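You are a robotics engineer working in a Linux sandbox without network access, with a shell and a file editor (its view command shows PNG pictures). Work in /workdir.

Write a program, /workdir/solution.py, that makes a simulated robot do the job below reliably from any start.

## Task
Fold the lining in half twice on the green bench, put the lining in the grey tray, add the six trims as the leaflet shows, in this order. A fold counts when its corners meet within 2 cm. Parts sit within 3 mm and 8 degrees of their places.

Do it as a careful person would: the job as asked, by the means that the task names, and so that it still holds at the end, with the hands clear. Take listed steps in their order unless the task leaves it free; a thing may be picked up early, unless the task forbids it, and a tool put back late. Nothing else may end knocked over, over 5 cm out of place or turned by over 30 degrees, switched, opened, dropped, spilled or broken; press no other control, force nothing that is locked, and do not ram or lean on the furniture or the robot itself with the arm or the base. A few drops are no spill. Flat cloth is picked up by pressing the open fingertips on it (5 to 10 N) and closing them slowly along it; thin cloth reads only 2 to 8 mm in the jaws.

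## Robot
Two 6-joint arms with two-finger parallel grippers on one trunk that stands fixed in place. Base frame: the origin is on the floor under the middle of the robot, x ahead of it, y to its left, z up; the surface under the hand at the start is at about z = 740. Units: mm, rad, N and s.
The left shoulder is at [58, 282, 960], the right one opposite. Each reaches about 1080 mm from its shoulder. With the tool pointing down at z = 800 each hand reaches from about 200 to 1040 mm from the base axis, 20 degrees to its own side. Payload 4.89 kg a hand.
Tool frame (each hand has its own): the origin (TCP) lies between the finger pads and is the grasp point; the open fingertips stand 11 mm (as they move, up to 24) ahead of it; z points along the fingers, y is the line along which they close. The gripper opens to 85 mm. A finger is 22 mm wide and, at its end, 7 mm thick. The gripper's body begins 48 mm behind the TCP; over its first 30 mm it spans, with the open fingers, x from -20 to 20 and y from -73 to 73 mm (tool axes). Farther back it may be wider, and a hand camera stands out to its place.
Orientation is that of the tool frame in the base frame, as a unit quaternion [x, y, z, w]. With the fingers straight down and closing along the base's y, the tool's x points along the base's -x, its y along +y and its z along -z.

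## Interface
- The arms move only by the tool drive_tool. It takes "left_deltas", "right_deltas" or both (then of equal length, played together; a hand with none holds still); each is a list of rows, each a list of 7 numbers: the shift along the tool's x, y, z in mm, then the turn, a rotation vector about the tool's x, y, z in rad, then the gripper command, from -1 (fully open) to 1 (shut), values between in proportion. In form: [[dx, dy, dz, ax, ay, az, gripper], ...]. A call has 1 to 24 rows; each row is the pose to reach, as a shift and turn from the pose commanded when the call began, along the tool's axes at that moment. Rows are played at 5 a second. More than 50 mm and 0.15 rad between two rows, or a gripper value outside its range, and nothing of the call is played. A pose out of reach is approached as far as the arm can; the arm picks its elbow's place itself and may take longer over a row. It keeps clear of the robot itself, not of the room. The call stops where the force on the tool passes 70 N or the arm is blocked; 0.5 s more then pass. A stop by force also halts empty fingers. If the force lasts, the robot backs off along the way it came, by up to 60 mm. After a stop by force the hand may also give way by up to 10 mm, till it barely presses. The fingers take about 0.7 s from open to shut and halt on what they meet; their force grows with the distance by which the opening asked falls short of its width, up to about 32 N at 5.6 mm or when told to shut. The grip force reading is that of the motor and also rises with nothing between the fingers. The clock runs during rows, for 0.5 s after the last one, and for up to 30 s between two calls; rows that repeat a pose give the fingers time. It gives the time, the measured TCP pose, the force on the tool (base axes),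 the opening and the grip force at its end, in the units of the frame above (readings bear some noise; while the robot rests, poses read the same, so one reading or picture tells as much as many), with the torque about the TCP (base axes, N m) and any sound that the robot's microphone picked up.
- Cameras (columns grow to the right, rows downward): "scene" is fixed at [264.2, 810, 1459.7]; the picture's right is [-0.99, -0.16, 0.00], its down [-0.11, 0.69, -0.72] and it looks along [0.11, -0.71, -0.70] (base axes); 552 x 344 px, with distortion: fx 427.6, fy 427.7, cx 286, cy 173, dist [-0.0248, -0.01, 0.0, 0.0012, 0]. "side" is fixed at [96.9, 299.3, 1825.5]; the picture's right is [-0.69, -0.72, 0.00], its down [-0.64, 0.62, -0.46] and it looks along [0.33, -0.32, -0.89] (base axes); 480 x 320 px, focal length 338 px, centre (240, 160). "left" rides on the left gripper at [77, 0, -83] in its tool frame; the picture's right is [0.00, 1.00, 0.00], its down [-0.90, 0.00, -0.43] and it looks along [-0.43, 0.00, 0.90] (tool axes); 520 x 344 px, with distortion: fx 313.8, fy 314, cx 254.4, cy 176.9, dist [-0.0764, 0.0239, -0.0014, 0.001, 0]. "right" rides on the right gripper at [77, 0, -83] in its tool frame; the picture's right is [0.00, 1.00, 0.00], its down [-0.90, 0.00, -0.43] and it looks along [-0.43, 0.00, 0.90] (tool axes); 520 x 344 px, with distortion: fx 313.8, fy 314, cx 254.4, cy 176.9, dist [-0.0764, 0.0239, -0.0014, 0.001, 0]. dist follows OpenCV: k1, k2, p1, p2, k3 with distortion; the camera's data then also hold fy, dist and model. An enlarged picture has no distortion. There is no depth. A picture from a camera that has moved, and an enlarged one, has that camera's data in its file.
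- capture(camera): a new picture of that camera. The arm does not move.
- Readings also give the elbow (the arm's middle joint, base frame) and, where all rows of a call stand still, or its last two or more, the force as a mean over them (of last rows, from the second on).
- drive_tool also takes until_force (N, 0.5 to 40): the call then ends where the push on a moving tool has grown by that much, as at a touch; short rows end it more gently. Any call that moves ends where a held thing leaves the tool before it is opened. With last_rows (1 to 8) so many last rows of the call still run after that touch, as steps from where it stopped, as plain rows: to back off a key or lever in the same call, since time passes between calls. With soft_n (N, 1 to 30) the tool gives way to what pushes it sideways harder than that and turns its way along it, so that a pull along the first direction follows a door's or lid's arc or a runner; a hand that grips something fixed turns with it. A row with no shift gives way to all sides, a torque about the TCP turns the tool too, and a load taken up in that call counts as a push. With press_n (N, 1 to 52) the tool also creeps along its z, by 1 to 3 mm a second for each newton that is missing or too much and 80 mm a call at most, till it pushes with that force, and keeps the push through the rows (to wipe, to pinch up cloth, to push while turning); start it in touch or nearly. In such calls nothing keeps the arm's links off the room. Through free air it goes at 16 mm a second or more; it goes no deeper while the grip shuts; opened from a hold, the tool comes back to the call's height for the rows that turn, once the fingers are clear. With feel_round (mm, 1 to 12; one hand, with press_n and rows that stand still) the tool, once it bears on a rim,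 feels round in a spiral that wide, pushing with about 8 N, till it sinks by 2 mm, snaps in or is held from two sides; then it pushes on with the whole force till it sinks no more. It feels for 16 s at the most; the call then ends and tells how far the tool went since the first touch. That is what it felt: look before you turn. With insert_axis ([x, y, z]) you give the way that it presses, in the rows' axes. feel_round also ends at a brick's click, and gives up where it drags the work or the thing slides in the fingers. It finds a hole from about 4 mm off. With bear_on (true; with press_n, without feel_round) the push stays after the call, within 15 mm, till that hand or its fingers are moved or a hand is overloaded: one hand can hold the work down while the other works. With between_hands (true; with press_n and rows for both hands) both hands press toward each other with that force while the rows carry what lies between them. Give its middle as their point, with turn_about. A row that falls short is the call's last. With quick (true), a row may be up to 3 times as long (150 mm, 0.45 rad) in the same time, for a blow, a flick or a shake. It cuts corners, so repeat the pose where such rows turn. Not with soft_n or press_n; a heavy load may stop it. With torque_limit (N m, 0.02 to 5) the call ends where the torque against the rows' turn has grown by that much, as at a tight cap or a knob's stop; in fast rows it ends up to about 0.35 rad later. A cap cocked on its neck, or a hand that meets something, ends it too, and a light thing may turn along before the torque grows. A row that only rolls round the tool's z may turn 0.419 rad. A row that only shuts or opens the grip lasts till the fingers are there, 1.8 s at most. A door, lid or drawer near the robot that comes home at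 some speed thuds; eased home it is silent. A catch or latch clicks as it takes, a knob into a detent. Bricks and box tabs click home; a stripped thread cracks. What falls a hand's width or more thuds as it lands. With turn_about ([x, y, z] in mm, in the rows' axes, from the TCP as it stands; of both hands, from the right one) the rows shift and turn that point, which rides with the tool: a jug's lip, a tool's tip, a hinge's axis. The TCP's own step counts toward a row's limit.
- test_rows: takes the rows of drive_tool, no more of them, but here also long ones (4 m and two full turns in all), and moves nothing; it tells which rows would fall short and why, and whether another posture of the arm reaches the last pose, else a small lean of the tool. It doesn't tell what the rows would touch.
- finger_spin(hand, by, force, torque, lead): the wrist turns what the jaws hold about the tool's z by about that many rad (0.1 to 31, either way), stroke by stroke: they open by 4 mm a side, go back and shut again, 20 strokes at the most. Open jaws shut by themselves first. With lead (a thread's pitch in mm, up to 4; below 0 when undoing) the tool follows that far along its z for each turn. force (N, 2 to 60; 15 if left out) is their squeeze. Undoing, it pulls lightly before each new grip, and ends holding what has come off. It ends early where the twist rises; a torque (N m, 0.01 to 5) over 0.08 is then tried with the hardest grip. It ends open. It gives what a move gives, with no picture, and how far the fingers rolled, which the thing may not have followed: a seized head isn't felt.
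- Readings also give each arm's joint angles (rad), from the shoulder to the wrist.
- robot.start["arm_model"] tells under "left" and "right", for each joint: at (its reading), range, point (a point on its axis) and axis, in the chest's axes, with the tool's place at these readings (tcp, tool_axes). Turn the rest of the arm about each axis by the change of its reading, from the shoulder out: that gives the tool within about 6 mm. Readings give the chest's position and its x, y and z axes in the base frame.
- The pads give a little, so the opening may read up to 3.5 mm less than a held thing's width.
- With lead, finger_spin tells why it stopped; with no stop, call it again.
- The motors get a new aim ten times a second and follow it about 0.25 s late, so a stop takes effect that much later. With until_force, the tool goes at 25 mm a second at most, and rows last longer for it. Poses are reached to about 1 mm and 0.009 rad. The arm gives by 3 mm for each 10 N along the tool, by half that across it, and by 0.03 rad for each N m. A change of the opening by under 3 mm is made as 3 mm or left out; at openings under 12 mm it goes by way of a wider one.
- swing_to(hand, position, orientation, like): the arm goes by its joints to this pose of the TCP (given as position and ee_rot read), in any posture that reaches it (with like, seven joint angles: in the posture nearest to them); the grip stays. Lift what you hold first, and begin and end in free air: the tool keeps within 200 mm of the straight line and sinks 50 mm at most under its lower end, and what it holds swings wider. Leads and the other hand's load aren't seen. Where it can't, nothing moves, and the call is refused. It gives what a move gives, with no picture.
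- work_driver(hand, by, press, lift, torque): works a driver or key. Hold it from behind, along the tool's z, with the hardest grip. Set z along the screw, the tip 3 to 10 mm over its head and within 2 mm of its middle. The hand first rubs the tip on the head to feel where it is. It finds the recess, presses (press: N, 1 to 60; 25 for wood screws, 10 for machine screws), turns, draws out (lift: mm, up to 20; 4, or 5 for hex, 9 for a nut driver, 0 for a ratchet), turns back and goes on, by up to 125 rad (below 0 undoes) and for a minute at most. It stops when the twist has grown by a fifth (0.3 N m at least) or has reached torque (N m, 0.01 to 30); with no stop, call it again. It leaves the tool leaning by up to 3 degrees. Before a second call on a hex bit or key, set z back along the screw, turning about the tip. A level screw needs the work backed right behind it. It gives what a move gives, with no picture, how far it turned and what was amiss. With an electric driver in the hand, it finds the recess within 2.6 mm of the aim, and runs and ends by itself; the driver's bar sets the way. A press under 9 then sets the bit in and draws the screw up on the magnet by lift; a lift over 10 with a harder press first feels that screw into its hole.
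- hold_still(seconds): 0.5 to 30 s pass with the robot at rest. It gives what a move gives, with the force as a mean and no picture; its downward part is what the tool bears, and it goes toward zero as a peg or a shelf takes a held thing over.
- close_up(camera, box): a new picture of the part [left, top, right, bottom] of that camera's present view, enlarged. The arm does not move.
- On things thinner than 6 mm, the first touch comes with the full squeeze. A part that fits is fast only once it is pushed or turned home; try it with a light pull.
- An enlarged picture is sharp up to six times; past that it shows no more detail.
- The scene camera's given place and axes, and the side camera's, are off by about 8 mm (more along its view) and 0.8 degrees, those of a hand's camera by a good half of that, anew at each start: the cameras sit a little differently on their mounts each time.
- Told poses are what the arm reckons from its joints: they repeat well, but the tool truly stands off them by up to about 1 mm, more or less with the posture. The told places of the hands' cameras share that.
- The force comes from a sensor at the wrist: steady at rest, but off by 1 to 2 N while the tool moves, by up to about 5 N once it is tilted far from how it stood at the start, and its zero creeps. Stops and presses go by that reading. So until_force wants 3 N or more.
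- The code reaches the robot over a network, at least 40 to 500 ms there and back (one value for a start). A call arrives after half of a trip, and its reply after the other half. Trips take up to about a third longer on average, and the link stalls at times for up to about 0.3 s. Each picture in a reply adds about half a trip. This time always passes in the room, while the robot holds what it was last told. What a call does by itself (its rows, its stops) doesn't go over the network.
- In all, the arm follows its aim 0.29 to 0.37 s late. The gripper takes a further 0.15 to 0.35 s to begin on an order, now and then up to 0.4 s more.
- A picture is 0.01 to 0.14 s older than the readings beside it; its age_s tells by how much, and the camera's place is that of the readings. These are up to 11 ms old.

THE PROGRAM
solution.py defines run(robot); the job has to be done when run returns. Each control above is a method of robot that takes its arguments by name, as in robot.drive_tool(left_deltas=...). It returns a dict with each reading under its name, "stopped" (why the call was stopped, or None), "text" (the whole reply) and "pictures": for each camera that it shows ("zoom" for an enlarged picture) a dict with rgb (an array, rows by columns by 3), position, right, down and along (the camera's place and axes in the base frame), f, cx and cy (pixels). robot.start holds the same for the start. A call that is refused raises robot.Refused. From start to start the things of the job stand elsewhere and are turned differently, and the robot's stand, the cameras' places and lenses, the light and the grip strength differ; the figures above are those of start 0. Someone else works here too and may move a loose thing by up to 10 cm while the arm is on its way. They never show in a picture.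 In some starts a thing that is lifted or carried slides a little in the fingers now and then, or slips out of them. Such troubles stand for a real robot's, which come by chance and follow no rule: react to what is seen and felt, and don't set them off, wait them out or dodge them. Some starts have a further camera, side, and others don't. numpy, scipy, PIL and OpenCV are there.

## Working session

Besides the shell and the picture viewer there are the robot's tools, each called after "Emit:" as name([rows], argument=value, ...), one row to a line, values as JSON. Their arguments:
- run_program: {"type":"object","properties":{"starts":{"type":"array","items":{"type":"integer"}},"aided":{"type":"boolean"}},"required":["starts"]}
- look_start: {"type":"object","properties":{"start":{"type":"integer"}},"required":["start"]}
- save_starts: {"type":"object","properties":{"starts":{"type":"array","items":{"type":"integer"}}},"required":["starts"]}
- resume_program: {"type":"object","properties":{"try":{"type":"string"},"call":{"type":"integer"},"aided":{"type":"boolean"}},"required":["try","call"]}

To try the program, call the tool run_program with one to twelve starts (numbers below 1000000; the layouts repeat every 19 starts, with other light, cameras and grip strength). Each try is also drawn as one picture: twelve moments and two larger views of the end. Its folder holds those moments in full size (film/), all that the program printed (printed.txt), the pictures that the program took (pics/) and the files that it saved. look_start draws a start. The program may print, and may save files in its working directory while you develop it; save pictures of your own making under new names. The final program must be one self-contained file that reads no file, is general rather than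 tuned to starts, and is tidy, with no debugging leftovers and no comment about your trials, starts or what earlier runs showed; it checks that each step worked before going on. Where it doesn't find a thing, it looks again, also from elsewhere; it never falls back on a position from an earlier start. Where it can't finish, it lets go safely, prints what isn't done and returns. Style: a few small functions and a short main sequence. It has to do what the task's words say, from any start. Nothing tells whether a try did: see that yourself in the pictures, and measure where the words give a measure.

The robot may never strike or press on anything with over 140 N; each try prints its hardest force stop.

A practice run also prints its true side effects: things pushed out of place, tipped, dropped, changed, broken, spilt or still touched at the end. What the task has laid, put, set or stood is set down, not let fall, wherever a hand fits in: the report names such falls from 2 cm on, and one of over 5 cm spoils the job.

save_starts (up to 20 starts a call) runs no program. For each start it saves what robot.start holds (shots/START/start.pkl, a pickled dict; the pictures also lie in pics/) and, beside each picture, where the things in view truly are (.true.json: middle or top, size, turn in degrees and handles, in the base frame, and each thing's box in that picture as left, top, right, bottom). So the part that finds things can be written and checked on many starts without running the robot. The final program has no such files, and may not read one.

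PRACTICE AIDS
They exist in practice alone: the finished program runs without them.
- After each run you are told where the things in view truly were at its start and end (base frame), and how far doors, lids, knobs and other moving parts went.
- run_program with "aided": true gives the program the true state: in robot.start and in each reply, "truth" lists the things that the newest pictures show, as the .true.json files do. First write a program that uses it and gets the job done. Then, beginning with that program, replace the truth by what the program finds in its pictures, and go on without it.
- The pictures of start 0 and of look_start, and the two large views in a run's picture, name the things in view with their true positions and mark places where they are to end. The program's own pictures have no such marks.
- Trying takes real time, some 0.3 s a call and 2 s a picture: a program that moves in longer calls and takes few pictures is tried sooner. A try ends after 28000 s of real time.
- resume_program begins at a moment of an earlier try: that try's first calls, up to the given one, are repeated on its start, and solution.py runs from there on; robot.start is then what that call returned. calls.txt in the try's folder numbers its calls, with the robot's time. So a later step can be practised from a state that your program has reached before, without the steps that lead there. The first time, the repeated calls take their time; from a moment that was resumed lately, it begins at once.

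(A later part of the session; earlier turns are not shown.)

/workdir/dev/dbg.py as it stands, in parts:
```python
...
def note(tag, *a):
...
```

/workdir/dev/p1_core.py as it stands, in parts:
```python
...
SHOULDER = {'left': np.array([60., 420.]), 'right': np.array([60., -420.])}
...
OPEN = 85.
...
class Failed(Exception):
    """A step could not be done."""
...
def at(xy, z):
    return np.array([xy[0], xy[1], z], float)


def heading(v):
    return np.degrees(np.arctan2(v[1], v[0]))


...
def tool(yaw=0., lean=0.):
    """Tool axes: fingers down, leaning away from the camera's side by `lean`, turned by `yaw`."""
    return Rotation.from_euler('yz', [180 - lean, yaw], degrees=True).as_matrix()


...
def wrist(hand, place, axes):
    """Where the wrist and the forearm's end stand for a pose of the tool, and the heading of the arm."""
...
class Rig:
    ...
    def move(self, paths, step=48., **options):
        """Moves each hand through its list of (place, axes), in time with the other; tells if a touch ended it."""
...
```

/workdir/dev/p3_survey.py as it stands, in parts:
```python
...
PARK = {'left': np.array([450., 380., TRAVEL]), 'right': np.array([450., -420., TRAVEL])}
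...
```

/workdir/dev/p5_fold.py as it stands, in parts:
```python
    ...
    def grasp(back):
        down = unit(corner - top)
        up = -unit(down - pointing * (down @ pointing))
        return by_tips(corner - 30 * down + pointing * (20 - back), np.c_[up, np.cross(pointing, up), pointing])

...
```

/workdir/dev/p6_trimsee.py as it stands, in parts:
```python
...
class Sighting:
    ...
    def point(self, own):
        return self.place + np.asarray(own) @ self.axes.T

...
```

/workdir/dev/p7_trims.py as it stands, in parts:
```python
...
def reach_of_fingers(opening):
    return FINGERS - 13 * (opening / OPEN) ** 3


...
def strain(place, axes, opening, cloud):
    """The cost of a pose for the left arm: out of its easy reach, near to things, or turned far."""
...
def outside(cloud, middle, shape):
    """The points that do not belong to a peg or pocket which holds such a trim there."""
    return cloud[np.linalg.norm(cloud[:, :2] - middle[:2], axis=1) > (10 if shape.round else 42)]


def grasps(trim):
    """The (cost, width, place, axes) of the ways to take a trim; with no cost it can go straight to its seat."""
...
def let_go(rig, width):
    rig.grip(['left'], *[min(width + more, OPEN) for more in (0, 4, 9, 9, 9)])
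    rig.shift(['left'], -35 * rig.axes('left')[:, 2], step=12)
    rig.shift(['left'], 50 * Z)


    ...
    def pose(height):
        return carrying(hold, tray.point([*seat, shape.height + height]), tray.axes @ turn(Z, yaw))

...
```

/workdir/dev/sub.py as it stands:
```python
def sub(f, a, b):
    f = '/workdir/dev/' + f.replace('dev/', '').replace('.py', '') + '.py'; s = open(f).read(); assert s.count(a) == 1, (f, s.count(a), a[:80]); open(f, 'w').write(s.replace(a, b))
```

```bash
cd /workdir; cat > tmp/ed.py <<'E'
from sub import sub
sub('p1_core', '''def off_body(''', '''def twist(hand, place, axes):
    """How far the wrist is rolled for that pose; it stops just short of half a turn either way."""
    return (heading(axes[:, 1]) - 90 - wrist(hand, place, axes)[2] + 180) % 360 - 180


def off_body(''')
sub('p1_core', '''    def go(self, hand, place, axes=None, **options):
''', '''    def route(self, hand, place, axes):
        """The poses of a way to that pose on which the wrist does not roll against its stop."""
        old, new = twist(hand, self.place(hand), self.axes(hand)), twist(hand, place, axes)
        middle = (self.place(hand) + place) / 2
        return [(middle, tool(wrist(hand, middle, tool())[2] + (old + new) / 2))] * int(abs(new - old) > 140) + [(place, axes)]

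    def reaches(self, hand, path):
        origin, frame = self.place(hand), self.axes(hand)
        rows = [[*frame.T @ (place - origin), *Rotation.from_matrix(frame.T @ axes).as_rotvec(), 0.] for place, axes in path]
        return 'hand would fall short' not in self.robot.test_rows(**{hand + '_deltas': np.array(rows).tolist()})['text']

    def go(self, hand, place, axes=None, **options):
''')
sub('p1_core', '''        self.opening[hand] = OPEN
        self.go(hand, place, axes)
''', '''        self.opening[hand] = OPEN
        self.move({hand: self.route(hand, place, axes)})
''')
sub('p3_survey', "rig.move({hand: [(PARK[hand], tool())] for hand in hands})", """for hand in hands:
        rig.move({hand: rig.route(hand, PARK[hand], tool())})""")
sub('p7_trims', '''    centre, forearm, course = wrist('left', place, axes)
    out = centre[:2] - SHOULDER['left']
    twist = abs((heading(axes[:, 1]) - 90 - course + 180) % 360 - 180)
''', '''    centre, forearm, _ = wrist('left', place, axes)
    out, rolled = centre[:2] - SHOULDER['left'], abs(twist('left', place, axes))
''')
sub('p7_trims', "3 * (twist - 135)", "3 * (rolled - 140)")
sub('p7_trims', "0) + twist / 15", "0) + rolled / 15")
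sub('p7_trims', '''def two_looks(''', '''def easiest(rig, options):
    """Of options that begin with (cost, place, axes), the cheapest one that the left arm can reach from above."""
    for option in sorted(options, key=lambda option: option[0])[:40]:
        place, axes = option[1:3]
        if rig.reaches('left', rig.route('left', place - 50 * axes[:, 2] + 60 * Z, axes) + [(place - 3 * Z, axes)]):
            return option
    raise Failed('a place is out of reach')


def two_looks(''')
sub('p7_trims', '''    """The (cost, width, place, axes) of the ways to take a trim; with no cost it can go straight to its seat."""''',
 '''    """The (cost, place, axes, width) of the ways to take a trim; with no cost it can go straight to its seat."""''')
sub('p7_trims', "yield 100 - lean, shape.width + 4, trim.middle + 3 * Z - 6 * axes[:, 2], axes", "yield 100 - lean, trim.middle + 3 * Z - 6 * axes[:, 2], axes, shape.width + 4")
sub('p7_trims', "for lean in (0, 10, -10, 20, -20, 30, -30):", "for lean in range(-50, 51, 10):")
sub('p7_trims', "abs(lean), width, tips - axes[:, 2] * reach_of_fingers(width), axes", "abs(lean), tips - axes[:, 2] * reach_of_fingers(width), axes, width")
sub('p7_trims', "def cost(extra, width, place, axes):", "def cost(extra, place, axes, width):")
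sub('p7_trims', '''    extra, width, place, axes = min(grasps(trim), key=lambda grasp: cost(*grasp))
    note('grasp', extra, cost(extra, width, place, axes),''', '''    _, place, axes, width, extra = easiest(rig, [(cost(*grasp), *grasp[1:], grasp[0]) for grasp in grasps(trim)])
    note('grasp', extra, _,''')
sub('p7_trims', "rig.move({'left': [(over + 70 * Z, axes), (over, axes)]})", "rig.move({'left': rig.route('left', over + 70 * Z, axes) + [(over, axes)]})")
sub('p7_trims', "np.linalg.norm(moved[0]) < 5:", "np.linalg.norm(moved[0]) < 7:")
sub('p7_trims', '''    rig.move({'left': [(at(start, level), None), (at(place, level), axes), (place, axes)]}, step=25)
''', '''    rig.go('left', at(start, level), step=25)
    rig.move({'left': rig.route('left', at(place, level), axes) + [(place, axes)]}, step=25)
''')
sub('p7_trims', "for more in (0, 4, 9, 9, 9)])", "for more in (0, 4, 4, 4)])")
sub('p7_trims', "rig.opening['left'] - 9))", "rig.opening['left'] - 4))")
sub('p7_trims', '''    if not options:
        raise Failed(f'there is no room to set the {shape.name} down')
    cost, place, axes = min(options, key=lambda option: option[0])
''', '''    cost, place, axes = easiest(rig, options)
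''')
sub('p7_trims', "let_go(rig, gap + 3)", "let_go(rig, gap + 6)")
sub('p7_trims', '''    around, costs = outside(cloud, tray.point([*seat, 0]), shape), {}
    for yaw in range(0, 360, 10 if shape.round else 180):
        costs[yaw] = strain(*pose(0), shape.width + 11, around)
    yaw = min(costs, key=costs.get)
''', '''    around, options = outside(cloud, tray.point([*seat, 0]), shape), []
    for yaw in range(0, 360, 10 if shape.round else 180):
        options.append((strain(*pose(0), shape.width + 7, around), *pose(0), yaw))
    yaw = easiest(rig, options)[3]
''')
sub('p7_trims', "(0.8, 0.8, 0.2, 0, 0, 0.2)", "(0.8, 0.8, 0, 0, 0, 0.2)")
E
PYTHONPATH=dev python3 tmp/ed.py; grep -n "second_fold\|sweep\|h3" dev/old/*.py | head -3; tmp/res 057 | head -90
```

```text
dev/old/e17.py:2:TABLE = [dict(F=F, trail=t, sweep=s, op=op, e=e) for t, s in ((0, 0), (0, 7), (35, 0), (35, 7)) for F, op, e in ((13, 43, 8), (16, 43, 8), (19, 45, 5))]
dev/old/e18.py:2:TABLE = [dict(F=F, op=op, e=e, trail=t, sweep=s) for (F, op, e), (t, s) in zip([(F, op, e) for F in (10, 16) for op in (47, 52, 57) for e in (18, 27)], [(0, 7), (30, 0), (30, 0), (0, 7)] * 3)]
dev/old/e18.py:9:    laid(rig, site); L = fold1(rig, site, dict(trail=35, sweep=0), end=75)
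== 381 strip 999 acts: ppppppTUpppppppTpppTTTxx
 flat [268, 298, 315, 314] open 0.98 top 760.0 {}
 strip True [6, 313, 4, 316] open 0.51 top 753.0 {}
 flat [310, 313, 258, 261] open 0.89 top 762.0 {}
 strip True [313, 6, 311, 6] open 0.5 top 754.0 {}
 packet  size[163. 161.2] fill 0.966 rot 6 [[4, -4, 2], [0, -7, 1], [-3, 5, -1], [-1, 6, -1]] at [ 500 -201 742] spread 13 top 758.0
 tray  size[161.1 159.5] fill 0.972 rot -2 [[3, -1, 2], [-1, -3, 2], [-1, 2, -2], [0, 3, -2]] at [479 41 749] spread 8 top 766.0
 FAILED a hand met something l[462.9 82.5 773.3] F[-0.8 0.1 2.8] g0.0/26.9 r[ 450.5 -419.6 1080.1] F[-0.1 0.8 -0.2] g84.8/0.0
== 384 None 25 acts: ppppppuppppT
 flat [299, 306, 316, 316] open 0.98 top 752.0 {}
 strip True [8, 314, 6, 317] open 0.52 top 755.0 {}
 packet  size[169.3 173.3] fill 0.948 rot 11 [[-12, 15, 0], [13, -13, 0], [5, -19, 0], [-5, 18, 0]] at [ 496 -231 741] spread 39 top 761.0
 tray  size[162.8 177.1] fill 0.955 rot 2 [[-5, 18, 0], [7, -15, 0], [0, -20, 0], [-2, 18, 0]] at [437 100 747] spread 39 top 769.0
 smooth  size[162.6 177.8] fill 0.952 rot 1 [[-5, 18, 0], [7, -15, 0], [0, -20, 0], [-1, 18, 0]] at [436 95 747] spread 39 top 768.0
== 385 packet 999 acts: pppppppTxTxTxUppppppppppppT
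 flat [283, 227, 316, 312] open 0.94 top 765.0 {}
 strip True [7, 314, 6, 316] open 0.51 top 755.0 {}
 packet  size[170.2 159.2] fill 0.966 rot 13 [[-8, -4, 0], [7, 7, 1], [3, -3, 0], [-3, 0, 0]] at [ 500 -201 741] spread 19 top 759.0
 flat [283, 241, 263, 313] open 0.94 top 754.0 {}
 strip True [39, 298, 14, 315] open 0.52 top 756.0 {}
 packet  size[171.3 169.5] fill 0.919 rot -6 [[12, -1, 0], [-1, 5, 0], [-1, 14, -2], [-9, -18, 2]] at [ 521 -234 743] spread 33 top 765.0
 tray  size[168.8 164.6] fill 0.932 rot 1 [[12, -2, 1], [-2, 4, 0], [-3, 12, -2], [-7, -14, 1]] at [431 105 749] spread 27 top 770.0
 smooth  size[168.4 164.6] fill 0.937 rot -1 [[12, -2, 1], [-1, 4, 0], [-2, 12, -1], [-7, -13, 1]] at [429 100 748] spread 26 top 770.0
== 386 strip 999 acts: pppppppTxTxTxTxUppppppppppppppppppppx
 flat [309, 312, 314, 312] open 0.99 top 745.0 {}
 strip True [4, 313, 3, 317] open 0.51 top 750.0 {}
 FAILED the lining could not be spread flat l[ 450.8 379.4 1080.3] F[0. 0.1 0.4] g24.5/0.1 r[ 547.5 -472.5 1151.6] F[-0.5 0.7 1.1] g85.2/0.1
== 387 None 999 acts: pppppTpT
 flat [307, 313, 316, 315] open 0.99 top 744.0 {}
 strip True [2, 313, 5, 318] open 0.51 top 753.0 {}
 packet  size[167.2 160.1] fill 0.943 rot 13 [[-2, 3, -1], [4, 1, 1], [-1, -9, 0], [0, 3, 0]] at [ 495 -248 742] spread 13 top 761.0
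 tray  size[158. 161.9] fill 0.949 rot -0 [[0, 1, -1], [0, 6, 1], [-2, -9, 0], [2, 0, 0]] at [434 0 748] spread 16 top 778.0
 smooth  size[158.7 161.7] fill 0.950 rot -2 [[0, 2, -1], [0, 6, 1], [-2, -9, 0], [2, 1, 0]] at [433 -5 748] spread 15 top 778.0
== 391 None 25 acts: ppppppT
 flat [313, 311, 313, 314] open 0.99 top 746.0 {}
 strip True [3, 315, 6, 316] open 0.52 top 752.0 {}
 packet  size[165.9 164.1] fill 0.941 rot 11 [[-2, 0, 0], [5, 6, 1], [-2, -8, 0], [-1, 2, 0]] at [ 500 -204 741] spread 16 top 760.0
 tray  size[165.5 160.3] fill 0.946 rot -3 [[-3, -3, -1], [9, 12, 1], [-2, -5, 0], [-2, -2, 0]] at [423 94 748] spread 21 top 766.0
 smooth  size[164.7 159.9] fill 0.956 rot -4 [[-3, -3, -1], [9, 12, 1], [-2, -5, 0], [-2, -2, 0]] at [421 89 748] spread 21 top 765.0
== 392 None 999 acts: pppppTTpp
 flat [313, 309, 314, 312] open 0.99 top 746.0 {}
 strip True [6, 314, 7, 315] open 0.51 top 754.0 {}
 packet  size[164.3 164.7] fill 0.940 rot 15 [[-4, -1, 0], [5, 5, 1], [-1, -8, 0], [0, 5, 0]] at [ 503 -198 741] spread 15 top 763.0
 tray  size[163.3 160.9] fill 0.943 rot 1 [[-4, -4, -1], [7, 13, 1], [-3, -8, 0], [0, -1, -1]] at [491 54 748] spread 24 top 768.0
 smooth  size[159.5 174.8] fill 0.936 rot -1 [[7, -11, -1], [-31, 36, 0], [11, -16, 1], [11, -9, 0]] at [481 57 748] spread 67 top 782.0
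== 394 tray 999 acts: ppppppxpppTpTxxUpppppppppppxTT
 flat [314, 314, 314, 313] open 1.0 top 744.0 {}
 strip True [5, 314, 7, 317] open 0.52 top 755.0 {}
 packet  size[164.2 163.6] fill 0.952 rot 18 [[-4, 1, 0], [6, 2, 1], [0, -8, 0], [-1, 3, 0]] at [ 493 -198 741] spread 12 top 762.0
 tray  size[162.2 158.8] fill 0.961 rot 1 [[-3, 1, -1], [4, 2, 0], [0, -4, 0], [-1, 1, 0]] at [440 95 748] spread 8 top 768.0
 FAILED a hand met something l[418.2 136.1 773.4] F[-0.7 0.1 2.6] g0.0/30.2 r[ 449.8 -419.5 1079.8] F[ 0.6 -0.3 0.4] g85.1/0.0
 flat [304, 178, 314, 316] open 0.86 top 776.0 {}
 strip True [309, 2, 314, 4] open 0.51 top 765.0 {}
 packet  size[164. 158.4] fill 0.948 rot 5 [[5, 10, 0], [7, 6, 0], [2, -7, 0], [-16, -10, 0]] at [ 485 -205 741] spread 30 top 766.0
 tray  size[161.1 159.8] fill 0.935 rot -4 [[6, 5, 0], [7, 1, 0], [3, 0, 0], [-17, -6, 0]] at [428 86 747] spread 26 top 773.0
 smooth  size[161.5 159.7] fill 0.933 rot -5 [[6, 5, 0], [7, 1, 0], [3, 0, 1], [-17, -5, 0]] at [426 81 747] spread 26 top 773.0
== 395 None 999 acts: pppppp
 flat [306, 304, 313, 315] open 0.98 top 746.0 {}
 strip True [8, 311, 10, 317] open 0.52 top 753.0 {}
 packet  size[165.8 168.8] fill 0.941 rot 20 [[-1, 6, 0], [0, 0, 1], [-4, -17, 0], [5, 11, 0]] at [ 492 -193 741] spread 29 top 761.0
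 tray  size[165.8 162.5] fill 0.943 rot -2 [[2, 0, -1], [0, 7, 0], [-10, -8, 2], [8, 1, 0]] at [478 51 749] spread 20 top 768.0
 smooth  size[166. 162.6] fill 0.943 rot -4 [[2, 0, -2], [0, 7, 0], [-11, -8, 1], [9, 1, 0]] at [476 46 749] spread 22 top 767.0
== 396 None 25 acts: pppppppTpTpppTpppUpppppppupppppxuppppppx
 flat [302, 304, 313, 315] open 0.97 top 752.0 {}
 strip False [314, 36, 313, 5] open 0.52 top 761.0 {}
 FAILED the lining could not be spread flat l[ 449.7 379.5 1080.6] F[ 0.3 0. -0.1] g23.5/0.1 r[ 595.7 -438. 1152.1] F[ 0.4 -0.6 1.1] g85.3/0.0
== 397 None 25 acts: ppppppupppxxxxxxxxxxxxxxpxxxxxUpxpppxppppupppppupppxpux
 FAILED the lining could not be spread flat l[ 449.2 380.3 1079.4] F[0.3 0.2 0. ] g85.1/0.0 r[ 504.3 -479.4 1151.2] F[-2.4 0.9 -1. ] g85.1/0.0
 FAILED the lining could not be spread flat l[ 449.1 380.3 1079.4] F[ 0.5 0.8 -0.7] g85.1/0.1 r[ 526.1 -363.4 1151.6] F[-2.4 0.1 -1.3] g85.1/0.1
== 398 None 999 acts: ppppppTT
 flat [272, 304, 272, 278] open 0.89 top 779.0 {}
 strip True [314, 3, 318, 7] open 0.5 top 757.0 {}
 packet  size[165.9 161.9] fill 0.973 rot 9 [[4, 0, 0], [2, -2, 0], [0, 0, 0], [-6, 0, -1]] at [ 497 -199 742] spread 10 top 760.0
 tray  size[164.5 158.2] fill 0.974 rot 2 [[5, 0, 0], [3, -1, 0], [-2, 0, 0], [-6, 0, -1]] at [491 46 748] spread 11 top 760.0
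 smooth  size[164.1 158.1] fill 0.978 rot 0 [[5, 1, 0], [2, -1, 0], [-1, 0, 0], [-6, 1, -1]] at [489 41 748] spread 12 top 760.0
```

```bash
cd /workdir; for d in runs/055_* runs/057_*; do echo == ${d##*/}; grep -E "NOTE (corner|held|tail|down)|RESULT packet|RESULT strip" $d/log.txt | sed -E 's/ +/ /g; s/L area [0-9.]+ c\[[^]]*\]//; s/array//g; s/ r\[.*//; s/(NOTE corner.*) TRUE.*/\1/; s/ open .*//' | cut -c1-190 | head -6; done | head -130
```

```text
== 055_start380
RESULT strip True [[510, -16, 741], [512, -18, 741], [512, -333, 742], [509, -328, 741]] sides [312, 2, 315, 5]
 NOTE corner [488.8 -15.7 778.7] 0 0 [423.6 -80.6 887.3]
 NOTE held [([-30.4, -5.7, -19.7]), ([-32.6, 0.6, -23.2])] l[475.1 -25.1 803.9] F[-0.7 -1.2 0.8] g2.1/34.4
 NOTE tail [ 497.5 -206.8] 2.022943347819393 106.21489310743225 [30.1 21.7] TRUE [[521, -47, 945], [517, -56, 939], [499, -207, 742], [496, -203, 741]]
 NOTE down [([-27.7, -20.7, -1.8]), ([-30.7, -3.6, -17.9])] l[ 470.2 -187.1 773.2] F[-3.8 -1. -0.7] g2.1/33.6
REL RESULT packet  size[168.8 162.2] fill 0.964 rot 7 [[5, 1, 1], [0, -1, 0], [-1, -2, 0], [-4, 2, 0]] at [ 500 -196 741] spread 10 top 759.0
== 055_start382
RESULT strip True [[506, -337, 741], [506, -23, 741], [512, -17, 741], [512, -335, 741]] sides [6, 314, 8, 318]
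 NOTE corner [491.8 -24.1 776.1] 1 17 [421.5 -86.5 886.7]
 NOTE held [([-32.8, 1.6, -18.4]), ([-29.9, -3.7, -30.2])] l[477.7 -33.3 801.4] F[0.4 0.8 3.2] g2.0/30.1
 NOTE tail [ 502.4 -209.9] 8.439434778010984 108.8650602625653 [30.2 21.4] TRUE [[498, -214, 741], [512, -37, 939], [513, -52, 951], [504, -211, 741]]
 NOTE down [([-24.6, -24.3, -4.1]), ([-31.3, 8. , -16.5])] l[ 473.2 -194.3 772.8] F[-3.1 -1.1 -1.3] g2.3/30.5
REL RESULT packet  size[170.2 158.6] fill 0.934 rot 13 [[-5, -2, 0], [7, 9, 2], [0, -9, 0], [0, 2, 0]] at [ 502 -200 741] spread 19 top 763.0
== 055_start383
RESULT strip True [[525, -431, 741], [527, -116, 741], [531, -113, 741], [531, -429, 741]] sides [6, 315, 5, 316]
 NOTE corner [ 515.1 -116.7 759.2] 0 13 [ 436.6 -176.5 868.1]
 NOTE held [([-31.2, 0. , -18.4]), ([-29.3, -3.3, -26.7])] l[ 499.3 -125.5 783.8] F[-1.8 1.4 2. ] g2.4/11.5
 NOTE tail [ 518.1 -257. ] 8.312698912441414 111.80739997155723 [30.4 21.5] TRUE [[514, -262, 741], [531, -88, 939], [532, -101, 949], [520, -258, 741]]
 NOTE down [([-24.7, -21.1, 1.9]), ([-19.3, -0.5, -28.4])] l[ 489.3 -237.8 775. ] F[-3.5 0. 1.1] g2.4/12.1
REL RESULT packet  size[163.2 163.4] fill 0.944 rot 16 [[-4, 1, -1], [6, 4, 1], [-1, -10, 1], [0, 5, -1]] at [ 518 -247 742] spread 16 top 762.0
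== 055_start384
RESULT strip True [[510, -335, 741], [507, -23, 741], [512, -16, 742], [511, -333, 741]] sides [2, 312, 8, 317]
 NOTE corner [499. -24.1 774.1] 3 12 [423.1 -80.5 887. ]
 NOTE held [([-29.1, 2. , -21.2]), ([-26.5, -3.8, -30.7])] l[484.2 -31.9 798.8] F[-1.2 0.1 2.7] g2.0/37.6
 NOTE tail [ 502.3 -209.3] 7.958105130536704 111.91809417138212 [29.7 20.6] TRUE [[502, -211, 741], [512, -48, 941], [509, -50, 952], [503, -209, 741]]
 NOTE down [([-24. , 13.2, -20.5]), ([-19.2, -0.7, -31.4])] l[ 473.9 -194.5 774.8] F[-9.1 -1.8 -0.1] g2.0/38.1
REL RESULT packet  size[163. 164.] fill 0.953 rot 12 [[-2, 3, 0], [4, 1, 2], [-1, -9, 0], [-1, 5, 0]] at [ 503 -208 741] spread 15 top 760.0
== 055_start387
== 055_start388
RESULT strip True [[502, -386, 741], [509, -75, 741], [513, -68, 741], [509, -385, 741]] sides [7, 311, 8, 317]
 NOTE corner [495.2 -76.2 764. ] 2 14 [ 423. -132.4 886.7]
 NOTE held [([-25.6, 0.8, -23.3]), ([-23.6, -0.5, -35.3])] l[481.7 -84.4 790. ] F[ 0.7 -0.8 -2.7] g2.0/43.0
 NOTE tail [ 498.3 -204.3] 10.810790984194892 117.44289520149317 [30.2 20.1] TRUE [[492, -209, 741], [506, -50, 945], [503, -50, 956], [499, -206, 741]]
 NOTE down [([-24.7, -21.5, -1.3]), ([-15.6, 0.2, -30.6])] l[ 468.6 -191. 773.8] F[-6. -1.6 0.7] g2.0/42.8
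REL RESULT packet  size[163.3 167.8] fill 0.941 rot 16 [[-3, 4, -1], [4, 0, 2], [-3, -14, 0], [2, 8, -1]] at [ 494 -198 742] spread 23 top 761.0
== 055_start389
RESULT strip True [[509, -277, 741], [507, 35, 741], [513, 33, 741], [511, -283, 742]] sides [6, 312, 6, 316]
 NOTE corner [484. 32.3 751.5] 0 0 [417.4 -24.8 868.6]
 NOTE held [([-29.4, -3.9, -19.2]), ([-32.1, 0.7, -18.5])] l[470.9 24. 777.7] F[-1.7 -1.2 1.7] g2.1/31.4
 NOTE tail [ 500.9 -175.5] 6.113765630118484 111.99199503439799 [30.2 19.9] TRUE [[498, -171, 741], [514, -16, 940], [511, -18, 940], [501, -176, 742]]
 NOTE down [([-25.1, -1.7, -21. ]), ([-28.3, -19.1, -1.3])] l[ 471.6 -159.7 772.1] F[-6.3 -1.1 1.1] g2.1/31.7
REL RESULT packet  size[162.9 163.9] fill 0.959 rot 10 [[-2, 3, -1], [3, 1, 1], [-3, -5, 0], [1, 0, 0]] at [ 500 -173 742] spread 9 top 761.0
== 055_start390
RESULT strip True [[508, -379, 741], [507, -64, 741], [510, -61, 741], [511, -376, 742]] sides [4, 315, 4, 315]
 NOTE corner [492.1 -63.3 780.8] 0 0 [ 422.5 -133. 887. ]
 NOTE held [([-32.6, 0.6, -19.8]), ([-30.7, -2.6, -26.6])] l[478.1 -74.2 804.3] F[0.2 5. 2.5] g2.5/11.1
 NOTE tail [ 497. -208.8] 8.588110977220852 108.87554309121109 [29.5 23.6] TRUE [[496, -212, 741], [514, -37, 939], [513, -57, 946], [498, -209, 742]]
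 NOTE down [([-23.7, -2.6, -23.3]), ([-27.8, -20.6, -2.9])] l[ 468.6 -190.8 772.4] F[-4.7 -4.4 -0.2] g2.5/10.9
REL RESULT packet  size[170.6 157.9] fill 0.943 rot 14 [[-3, 0, -1], [7, 5, 2], [-1, -7, 0], [-1, 1, -1]] at [ 497 -193 742] spread 16 top 761.0
== 055_start392
RESULT strip False [[507, -382, 741], [489, -67, 741], [528, -76, 741], [507, -392, 743]] sides [10, 315, 40, 316]
== 055_start393
RESULT strip True [[509, -336, 741], [507, -327, 741], [508, -13, 741], [514, -23, 741]] sides [313, 9, 314, 11]
 NOTE corner [498.5 -14.4 761.3] 0 0 [419.6 -75.9 868. ]
 NOTE held [([-27.5, -3.2, -13.8]), ([-28.9, -1.8, -23.1])] l[483.3 -22.9 785. ] F[0.3 0.9 0.6] g2.0/34.3
 NOTE tail [ 488.2 -212.1] 3.1226096979366234 112.09091059361644 [29.3 21.7] TRUE [[490, -213, 741], [487, -205, 741], [510, -37, 944], [509, -57, 934]]
 NOTE down [([-26.7, -4.6, -12.5]), ([-27.3, -17. , 1.2])] l[ 462.8 -193.1 773.9] F[-2.6 -1.6 1.3] g2.0/34.2
REL RESULT packet  size[163.1 163.2] fill 0.977 rot 11 [[0, -3, -1], [-4, 3, -1], [4, -1, 1], [0, 0, 0]] at [ 491 -196 742] spread 10 top 757.0
== 055_start395
RESULT strip True [[506, -384, 741], [509, -69, 741], [514, -65, 741], [511, -382, 741]] sides [5, 315, 6, 317]
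 NOTE corner [490.2 -65.9 765.3] 0 17 [ 416.9 -127.7 868.1]
 NOTE held [([-37.3, 0.6, -13.9]), ([-35. , -4.7, -24.3])] l[475.2 -76.3 788.4] F[-1.4 1.7 0.5] g2.1/31.2
 NOTE tail [ 495.4 -215.2] 6.598860462496163 105.9091905744494 [29.5 23.6] TRUE [[493, -220, 741], [518, -39, 935], [519, -52, 945], [498, -218, 741]]
 NOTE down [([-27.7, -25. , -4.2]), ([-32. , -22.6, -3.4])] l[ 467.1 -196.1 773.2] F[-4.6 -1.9 -0.9] g2.1/30.7
REL RESULT packet  size[171. 161.3] fill 0.955 rot 14 [[-7, -5, 0], [7, 11, 1], [3, -3, 0], [-2, -1, 0]] at [ 500 -200 741] spread 22 top 760.0
== 055_start397
RESULT strip True [[507, -335, 741], [510, -22, 741], [512, -16, 741], [510, -332, 741]] sides [4, 313, 6, 316]
 NOTE corner [502.8 -18.7 755.5] 1 0 [418.2 -73.3 866.4]
 NOTE held [([-30.7, -0.7, -15.6]), ([-28.6, -2.9, -24.5])] l[486.5 -26.2 780. ] F[0.1 0.8 0.1] g2.5/9.6
 NOTE tail [ 496.6 -216.5] 6.7462151927580445 115.18527393479174 [30.2 20.5] TRUE [[495, -217, 741], [512, -41, 936], [512, -53, 945], [498, -213, 741]]
 NOTE down [([-22.6, -1. , -24.3]), ([-28.5, 8.1, -15.3])] l[ 466.6 -200.7 772.6] F[-3.1 -1.1 -0.1] g2.5/9.9
REL RESULT packet  size[167.8 157.6] fill 0.951 rot 10 [[0, -1, -1], [2, 4, 2], [-3, -7, 0], [1, 4, -1]] at [ 496 -205 742] spread 12 top 762.0
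== 057_start381
RESULT strip True [[507, -382, 741], [510, -69, 741], [512, -65, 741], [513, -381, 742]] sides [6, 313, 4, 316]
RESULT strip True [[505, -68, 742], [510, -72, 741], [502, -383, 744], [508, -381, 745]] sides [313, 6, 311, 6]
 NOTE corner [456.4 -87.8 746. ] 0 0 [ 421.8 -129.7 878.2]
 NOTE held [([-25.9, 12.2, -19.5]), ([-30.2, -0.8, -22.5])] l[450.2 -93. 775.3] F[-0.4 1.8 -1.7] g1.9/32.7
 NOTE tail [ 497.8 -206.5] 2.9036958392906733 111.1069376603664 [29. 14.8] TRUE [[517, -51, 941], [513, -53, 944], [492, -205, 745], [498, -205, 746]]
 NOTE down [([-24.1, -17. , -0.5]), ([-28.3, -15.7, 0.9])] l[ 473.8 -195.2 773.1] F[-2.9 -1.2 -0.2] g1.9/32.8
== 057_start384
RESULT strip True [[504, -330, 741], [507, -16, 741], [511, -11, 742], [512, -328, 744]] sides [8, 314, 6, 317]
 NOTE corner [495.3 -16.8 766.2] 0 9 [420. -79.7 879.2]
 NOTE held [([-28.7, 0.4, -21.6]), ([-25.8, -3.2, -30.4])] l[480.7 -25.9 791. ] F[-1.5 0.3 2.6] g2.0/37.8
 NOTE tail [ 496.2 -208.3] 8.112318611697123 114.10027233563164 [30.1 21.6] TRUE [[487, -212, 741], [513, -49, 942], [509, -50, 951], [495, -209, 743]]
 NOTE down [([-18.1, -25.1, -3.1]), ([-25.5, -20.3, -3.5])] l[ 466.7 -193.9 773.3] F[-10. -3. -2.7] g2.0/37.2
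REL RESULT packet  size[169.3 173.3] fill 0.948 rot 11 [[-12, 15, 0], [13, -13, 0], [5, -19, 0], [-5, 18, 0]] at [ 496 -231 741] spread 39 top 761.0
== 057_start385
RESULT strip True [[504, -331, 741], [507, -17, 741], [512, -13, 741], [511, -329, 742]] sides [7, 314, 6, 316]
 NOTE corner [497.3 -17. 775.5] 1 12 [420.3 -80.1 878.7]
 NOTE held [([-34.8, 1.2, -16.2]), ([-32.2, -3.7, -24.2])] l[481.8 -26.3 799.2] F[-0.3 0.2 0.5] g2.0/29.7
 NOTE tail [ 498. -211.3] 6.920905828103117 107.72554527686037 [29.8 22.4] TRUE [[492, -215, 741], [513, -37, 937], [516, -51, 945], [498, -212, 742]]
 NOTE down [([-23.9, -24.5, -4.8]), ([-28.2, -20.8, -4.3])] l[ 470.9 -194.2 772.2] F[-3.8 -1.4 -0.1] g2.0/30.2
REL RESULT packet  size[170.2 159.2] fill 0.966 rot 13 [[-8, -4, 0], [7, 7, 1], [3, -3, 0], [-3, 0, 0]] at [ 500 -201 741] spread 19 top 759.0
== 057_start386
RESULT strip True [[507, -428, 741], [511, -115, 741], [513, -112, 742], [511, -429, 742]] sides [4, 313, 3, 317]
== 057_start387
RESULT strip True [[508, -428, 741], [507, -115, 741], [511, -111, 741], [510, -429, 742]] sides [2, 313, 5, 318]
 NOTE corner [ 491.4 -115.6 767.1] 0 0 [ 420.9 -179.8 878.4]
 NOTE held [([-28.9, -3.3, -23.7]), ([-32.3, 1.4, -20.2])] l[ 477.5 -125.5 792. ] F[1.8 1. 1.9] g2.0/31.2
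 NOTE tail [ 494.5 -260.9] 7.150002774663191 110.86546523249349 [30.2 22.1] TRUE [[493, -261, 741], [515, -93, 939], [512, -101, 944], [495, -262, 742]]
 NOTE down [([-29.5, -17.8, 1.5]), ([-24.6, -9. , -22.6])] l[ 465.3 -242.4 774.4] F[-4.6 -0.9 -0.8] g2.0/31.7
REL RESULT packet  size[167.2 160.1] fill 0.943 rot 13 [[-2, 3, -1], [4, 1, 1], [-1, -9, 0], [0, 3, 0]] at [ 495 -248 742] spread 13 top 761.0
== 057_start391
RESULT strip True [[510, -331, 741], [506, -16, 741], [512, -13, 741], [511, -329, 743]] sides [3, 315, 6, 316]
 NOTE corner [490.1 -18.5 765.5] 0 28 [419.2 -78.5 879. ]
 NOTE corner [490.5 -17.9 764.2] 0 27 [420.6 -77.7 878.5]
 NOTE corner [489.3 -17.3 765.6] 0 28 [420.9 -78.8 878.1]
 NOTE held [([-32.5, 3.1, -18.4]), ([-30.5, -4.3, -28.2])] l[475.4 -26.7 790.8] F[1.2 1.5 2.7] g1.9/39.0
 NOTE tail [ 497.4 -209.1] 5.732997955731905 110.17930769326777 [30.2 21.7] TRUE [[498, -212, 741], [517, -49, 939], [514, -53, 949], [499, -211, 743]]
== 057_start392
RESULT strip True [[507, -388, 741], [507, -74, 741], [513, -69, 742], [512, -384, 742]] sides [6, 314, 7, 315]
 NOTE corner [491.4 -71.1 767.5] 0 0 [ 420.9 -131.3 879.2]
 NOTE held [([-32.3, 0.7, -18. ]), ([-28.9, -3.2, -25.8])] l[477. -80.3 791.8] F[-1.2 -1.8 0. ] g2.1/30.6
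 NOTE tail [ 502.5 -207.1] 9.068122148855124 110.39724742379472 [29.6 21.9] TRUE [[499, -213, 741], [512, -39, 938], [512, -52, 947], [504, -207, 742]]
 NOTE down [([-29.2, 9.7, -16. ]), ([-22.5, -0.4, -26.9])] l[ 473.4 -192.7 774. ] F[-7.5 -0.8 -0.3] g2.1/31.1
REL RESULT packet  size[164.3 164.7] fill 0.940 rot 15 [[-4, -1, 0], [5, 5, 1], [-1, -8, 0], [0, 5, 0]] at [ 503 -198 741] spread 15 top 763.0
== 057_start394
RESULT strip True [[507, -336, 741], [507, -22, 741], [512, -17, 741], [512, -334, 741]] sides [5, 314, 7, 317]
 NOTE corner [489.8 -20.6 766.7] 0 0 [419.8 -83.4 878. ]
 NOTE held [([-31.7, 1.7, -18.9]), ([-29.5, -3.1, -24.2])] l[476.3 -30.3 791.3] F[-0.2 0.9 -0.1] g2.1/36.6
 NOTE tail [ 493.8 -208.4] 8.680953386277787 110.7210551915496 [29.6 22.1] TRUE [[490, -215, 741], [515, -46, 940], [512, -53, 946], [494, -210, 741]]
 NOTE down [([-25.9, -20.4, -1.4]), ([-29.6, -15.9, -0.4])] l[ 464.6 -193.1 773.3] F[-8.1 -1.8 -0.9] g2.1/37.0
REL RESULT packet  size[164.2 163.6] fill 0.952 rot 18 [[-4, 1, 0], [6, 2, 1], [0, -8, 0], [-1, 3, 0]] at [ 493 -198 741] spread 12 top 762.0
== 057_start395
RESULT strip True [[503, -384, 741], [505, -73, 741], [512, -65, 741], [511, -382, 741]] sides [8, 311, 10, 317]
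 NOTE corner [467.7 -80.8 742.3] 2 16 [ 420.6 -131.9 878.9]
 NOTE held [([-21.1, -0.7, -10.9]), ([-22.7, -0.7, -27.7])] l[459.4 -87.8 771.1] F[-1.1 1.7 0.3] g2.1/33.8
 NOTE tail [ 499.1 -201.2] 12.17837749535564 119.93148062128134 [30. 16.9] TRUE [[494, -206, 741], [504, -50, 933], [504, -50, 950], [501, -202, 741]]
 NOTE down [([-23.1, 0.6, -10.9]), ([-14.3, -0.3, -24.3])] l[ 469. -193.5 773.3] F[-5. -2.6 -1. ] g2.1/33.5
```

```bash
cd /workdir; for d in runs/055_* runs/057_*; do grep -E "NOTE pressed|RESULT strip" $d/log.txt | grep -B1 "RESULT strip" | grep -v '^--' | sed -E 's/ +/ /g; s/RESULT strip.*sides/S/; s/ open.*//; s/NOTE pressed//; s/[lr]\[ ?[0-9.]+ -?[0-9.]+ /z/g' | tr '\n' ' ' | cut -c1-200; echo ${d##*/}; done; grep -E "FAILED|!call" runs/057_start397/log.txt | cut -c1-230 | head -24;  grep -E "FAILED|!call" runs/057_start386/log.txt | cut -c1-230 | head -8; tail -8 runs/055_start387/log.txt | cut -c1-250
```

```text
  z765.6] F[-0.4 -0.7 6.9] g2.3/11.3 z765.3] F[-1.4 0. 8.5] g2.3/9.7 S [312, 2, 315, 5] 
055_start380
  z765.3] F[-1.2 1.7 9.6] g2.0/33.3 z765.6] F[0.5 0.2 0.9] g2.0/33.7 S [6, 314, 8, 318] 
055_start382
  z764.9] F[-0.8 0.3 7.4] g2.1/31.5 z766. ] F[ 0.1 -0.4 1.9] g2.1/31.6 S [6, 315, 5, 316] 
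055_start383
  z765.5] F[ 0.1 -0.9 5.5] g2.0/15.5 z765.1] F[ 1.4 -0.5 7.1] g2.0/21.9 S [2, 312, 8, 317] 
055_start384
055_start387
  z765.2] F[-0.1 -0.1 6.1] g2.0/42.7 z765.4] F[-1.3 1.1 6.7] g2.0/42.9 S [7, 311, 8, 317] 
055_start388
  z766.3] F[-0.5 -0.4 6.6] g2.1/13.4 z765.5] F[ 1.4 -0.4 2.8] g2.1/31.5 S [6, 312, 6, 316] 
055_start389
  z765.3] F[ 0.5 -1.2 6.2] g2.0/34.1 z765. ] F[-9.4 4.5 38.9] g2.0/33.3 S [4, 315, 4, 315] 
055_start390
  z765.4] F[0.1 0.4 5.4] g2.1/30.8 z765.2] F[-1.3 0.5 8.1] g2.1/31.0 S [10, 315, 40, 316] 
055_start392
  z764.9] F[ 0.9 -1. 3.9] g2.0/39.7 z766. ] F[ 1.1 -0.9 1.6] g2.0/40.2 S [313, 9, 314, 11] 
055_start393
  z764.6] F[ 0.6 -0.7 7.4] g2.1/14.1 z765. ] F[ 1.1 -0.1 7.1] g2.1/25.0 S [5, 315, 6, 317] 
055_start395
  z765.9] F[ 0.9 -0.4 5.6] g2.0/28.0 z765.1] F[-3.8 3.5 24.9] g2.0/28.0 S [4, 313, 6, 316] 
055_start397
  z766.2] F[-0.3 -0.1 7.9] g1.9/33.1 z765.2] F[0.4 0.4 1.6] g1.9/32.1 S [6, 313, 4, 316]   z765.8] F[ 1. -1.5 6.2] g1.9/32.8 z765.2] F[0.9 1.5 7.4] g1.9/33.1 S [313, 6, 311, 6] 
057_start381
  z765.5] F[ 0.1 -1. 6.2] g2.0/37.6 z765.3] F[-0.1 0.5 6.9] g2.0/37.9 S [8, 314, 6, 317] 
057_start384
  z765.6] F[ 0.3 -1. 6.1] g2.0/29.6 z765.1] F[-9. 8.5 51.2] g2.0/29.1 S [7, 314, 6, 316]   z765.7] F[-0.8 0.9 6.3] g2.0/15.3 z765.3] F[-1.7 0.3 11.1] g2.0/21.0 S [39, 298, 14, 315] 
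057_start385
  z765.2] F[-0.9 1.3 9.2] g1.9/15.7 z765.4] F[-0.2 -0.4 3.8] g1.9/11.6 S [4, 313, 3, 317] 
057_start386
  z764.9] F[ 0.7 -0.6 3.6] g2.0/33.5 z765.6] F[ -2.2 3. -11.3] g2.0/34.2 S [2, 313, 5, 318] 
057_start387
  z764.8] F[ 1.4 -0.5 6.1] g1.9/40.9 z765. ] F[-9.7 4.3 42.7] g1.9/41.0 S [3, 315, 6, 316] 
057_start391
  z765.3] F[0.4 0. 6. ] g2.1/31.2 z765.3] F[0.9 1.1 6.4] g2.1/30.5 S [6, 314, 7, 315] 
057_start392
  z766.1] F[-0.1 0.6 6.1] g2.1/41.6 z765.4] F[ 0.6 -0.3 1.3] g2.1/41.5 S [5, 314, 7, 317]   z766. ] F[ 1.8 -0.3 6.6] g2.1/42.0 z765. ] F[-0.3 0.1 7.4] g2.1/41.8 S [309, 2, 314, 4] 
057_start394
  z764.4] F[ 0.1 -0.6 6.9] g2.1/34.2 z765.3] F[ 0.4 -0.8 6.5] g2.1/33.8 S [8, 311, 10, 317] 
057_start395
  z765.7] F[ 0.4 -0.4 6.4] g2.0/19.9 z766. ] F[-0.1 -0.5 1.5] g2.0/20.1 S [314, 36, 313, 5] 
057_start396
057_start397
  z765.5] F[-0.2 -0.9 8.1] g2.0/37.8 z765.1] F[0.6 0.7 6.6] g2.0/37.8 S [314, 3, 318, 7] 
057_start398
pinch FAILED the lining could not be pinched up
open_tuck FAILED the lining could not be pinched up
pinch FAILED the lining could not be pinched up
open_tuck FAILED the lining could not be pinched up
pinch FAILED the lining could not be pinched up
open_tuck FAILED the lining could not be pinched up
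    !call 218 drive_tool [('press_n', 10)] stopped=stopped in row 16 (right hand): the force on the tool passed its limit at 7 []
pinch FAILED a hand met something
open_tuck FAILED a hand met something
    !call 232 drive_tool [('press_n', 10)] stopped=stopped in row 11 (right hand): the force on the tool passed its limit at 7 []
pinch FAILED a hand met something
open_tuck FAILED a hand met something
    !call 245 drive_tool [('press_n', 10)] stopped=stopped in row 16 (right hand): the force on the tool passed its limit at 7 []
pinch FAILED a hand met something
open_tuck FAILED a hand met something
pinch FAILED the lining could not be pinched up
open_tuck FAILED the lining could not be pinched up
    !call 294 drive_tool [('press_n', 10)] stopped=stopped in row 13 (right hand): the force on the tool passed its limit at 7 []
pinch FAILED a hand met something
open_tuck FAILED a hand met something
    !call 308 drive_tool [('press_n', 10)] stopped=stopped in row 11 (right hand): the force on the tool passed its limit at 7 []
pinch FAILED a hand met something
open_tuck FAILED a hand met something
RESULT FAILED the lining could not be spread flat l[ 449.2  380.3 1079.4] F[0.3 0.2 0. ] g85.1/0.0 r[ 504.3 -479.4 1151.2] F[-2.4  0.9 -1. ] g85.1/0.0
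    !call 117 drive_tool [('press_n', 7)] stopped=stopped in row 20 (right hand): the force on the tool passed its limit at 7 []
slide FAILED a hand met something
    !call 127 drive_tool [('press_n', 7)] stopped=stopped in row 6 (right hand): the force on the tool passed its limit at 70 []
slide FAILED a hand met something
    !call 137 drive_tool [('press_n', 7)] stopped=stopped in row 7 (right hand): the force on the tool passed its limit at 70 []
slide FAILED a hand met something
    !call 147 drive_tool [('press_n', 7)] stopped=stopped in row 7 (right hand): the force on the tool passed its limit at 70 []
slide FAILED a hand met something
[215-220 s35 t344 r406] slide  [ 328.1 -268.7] [ 315.2 -241.6]  ->  l[ 449.4  380.2 1079.6] F[ 0.7 -1.   0.6] g85.2/0.0 r[ 315.3 -242.7  823.3] F[ 0.   0.1 -0.2] g0.0/27.9
[220-224 s36 t348 r410] find_lining  [ 409.3 -436.7]  -> L area 1.03 c[ 403.6 -427.6] size[316.6 320.9] fill 0.973 rot -19 ['C[ 306.8 -230.4] d0.8', 'C[ 603.2 -327.8] d0.9', 'C[ 499.6 -623.6] d0.9', 'C[ 205.8 -525.9] d1.2'] TRUE [[207, -526, 740], [3
[224-224 s36 t348 r410] way_to_fold  L area 1.03 c[ 403.6 -427.6] size[316.6 320.9] fill 0.973 rot -19 ['C[ 306.8 -230.4] d0.8', 'C[ 603.2 -327.8] d0.9', 'C[ 499.6 -623.6] d0.9', 'C[ 205.8 -525.9] d1.2'] TRUE [[207, -526, 740], [305, -228, 741], [606
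[224-224 s36 t348 r410] towing_pull  L area 1.03 c[ 403.6 -427.6] size[316.6 320.9] fill 0.973 rot -19 ['C[ 306.8 -230.4] d0.8', 'C[ 603.2 -327.8] d0.9', 'C[ 499.6 -623.6] d0.9', 'C[ 205.8 -525.9] d1.2'] TRUE [[207, -526, 740], [305, -228, 741], [606
 [ 505.  -634.3]] 
[224-229 s36 t358 r421] slide  [ 492.3 -607.1] [ 505.  -634.3]  ->  l[ 449.5  380.2 1079.6] F[ 0.1 -0.1  0.8] g85.2/0.0 r[ 503.8 -634.2  822.9] F[-0.1  0.4 -0.4] g0.0/26.8
[229-233 s37 t363 r425] find_lining  [ 410.  -441.1]  -> L area 1.03 c[ 417.2 -451.9] size[318.  317.1] fill 0.979 rot -19 ['C[ 617.3 -354.5] d0.7', 'C[ 323.2 -253.8] d0.7', 'C[ 512.1 -649.1] d0.8', 'C[ 219.8 -543.9] d1.1'] TRUE [[218, -545, 741], [3
RESULT FAILED the lining could not be spread flat l[ 449.4  380.3 1079.6] F[ 0.5 -0.4  0.5] g85.2/0.0 r[ 512.8 -441.9 1152.6] F[-0.8 -0.1 -0.5] g85.2/0.0
```

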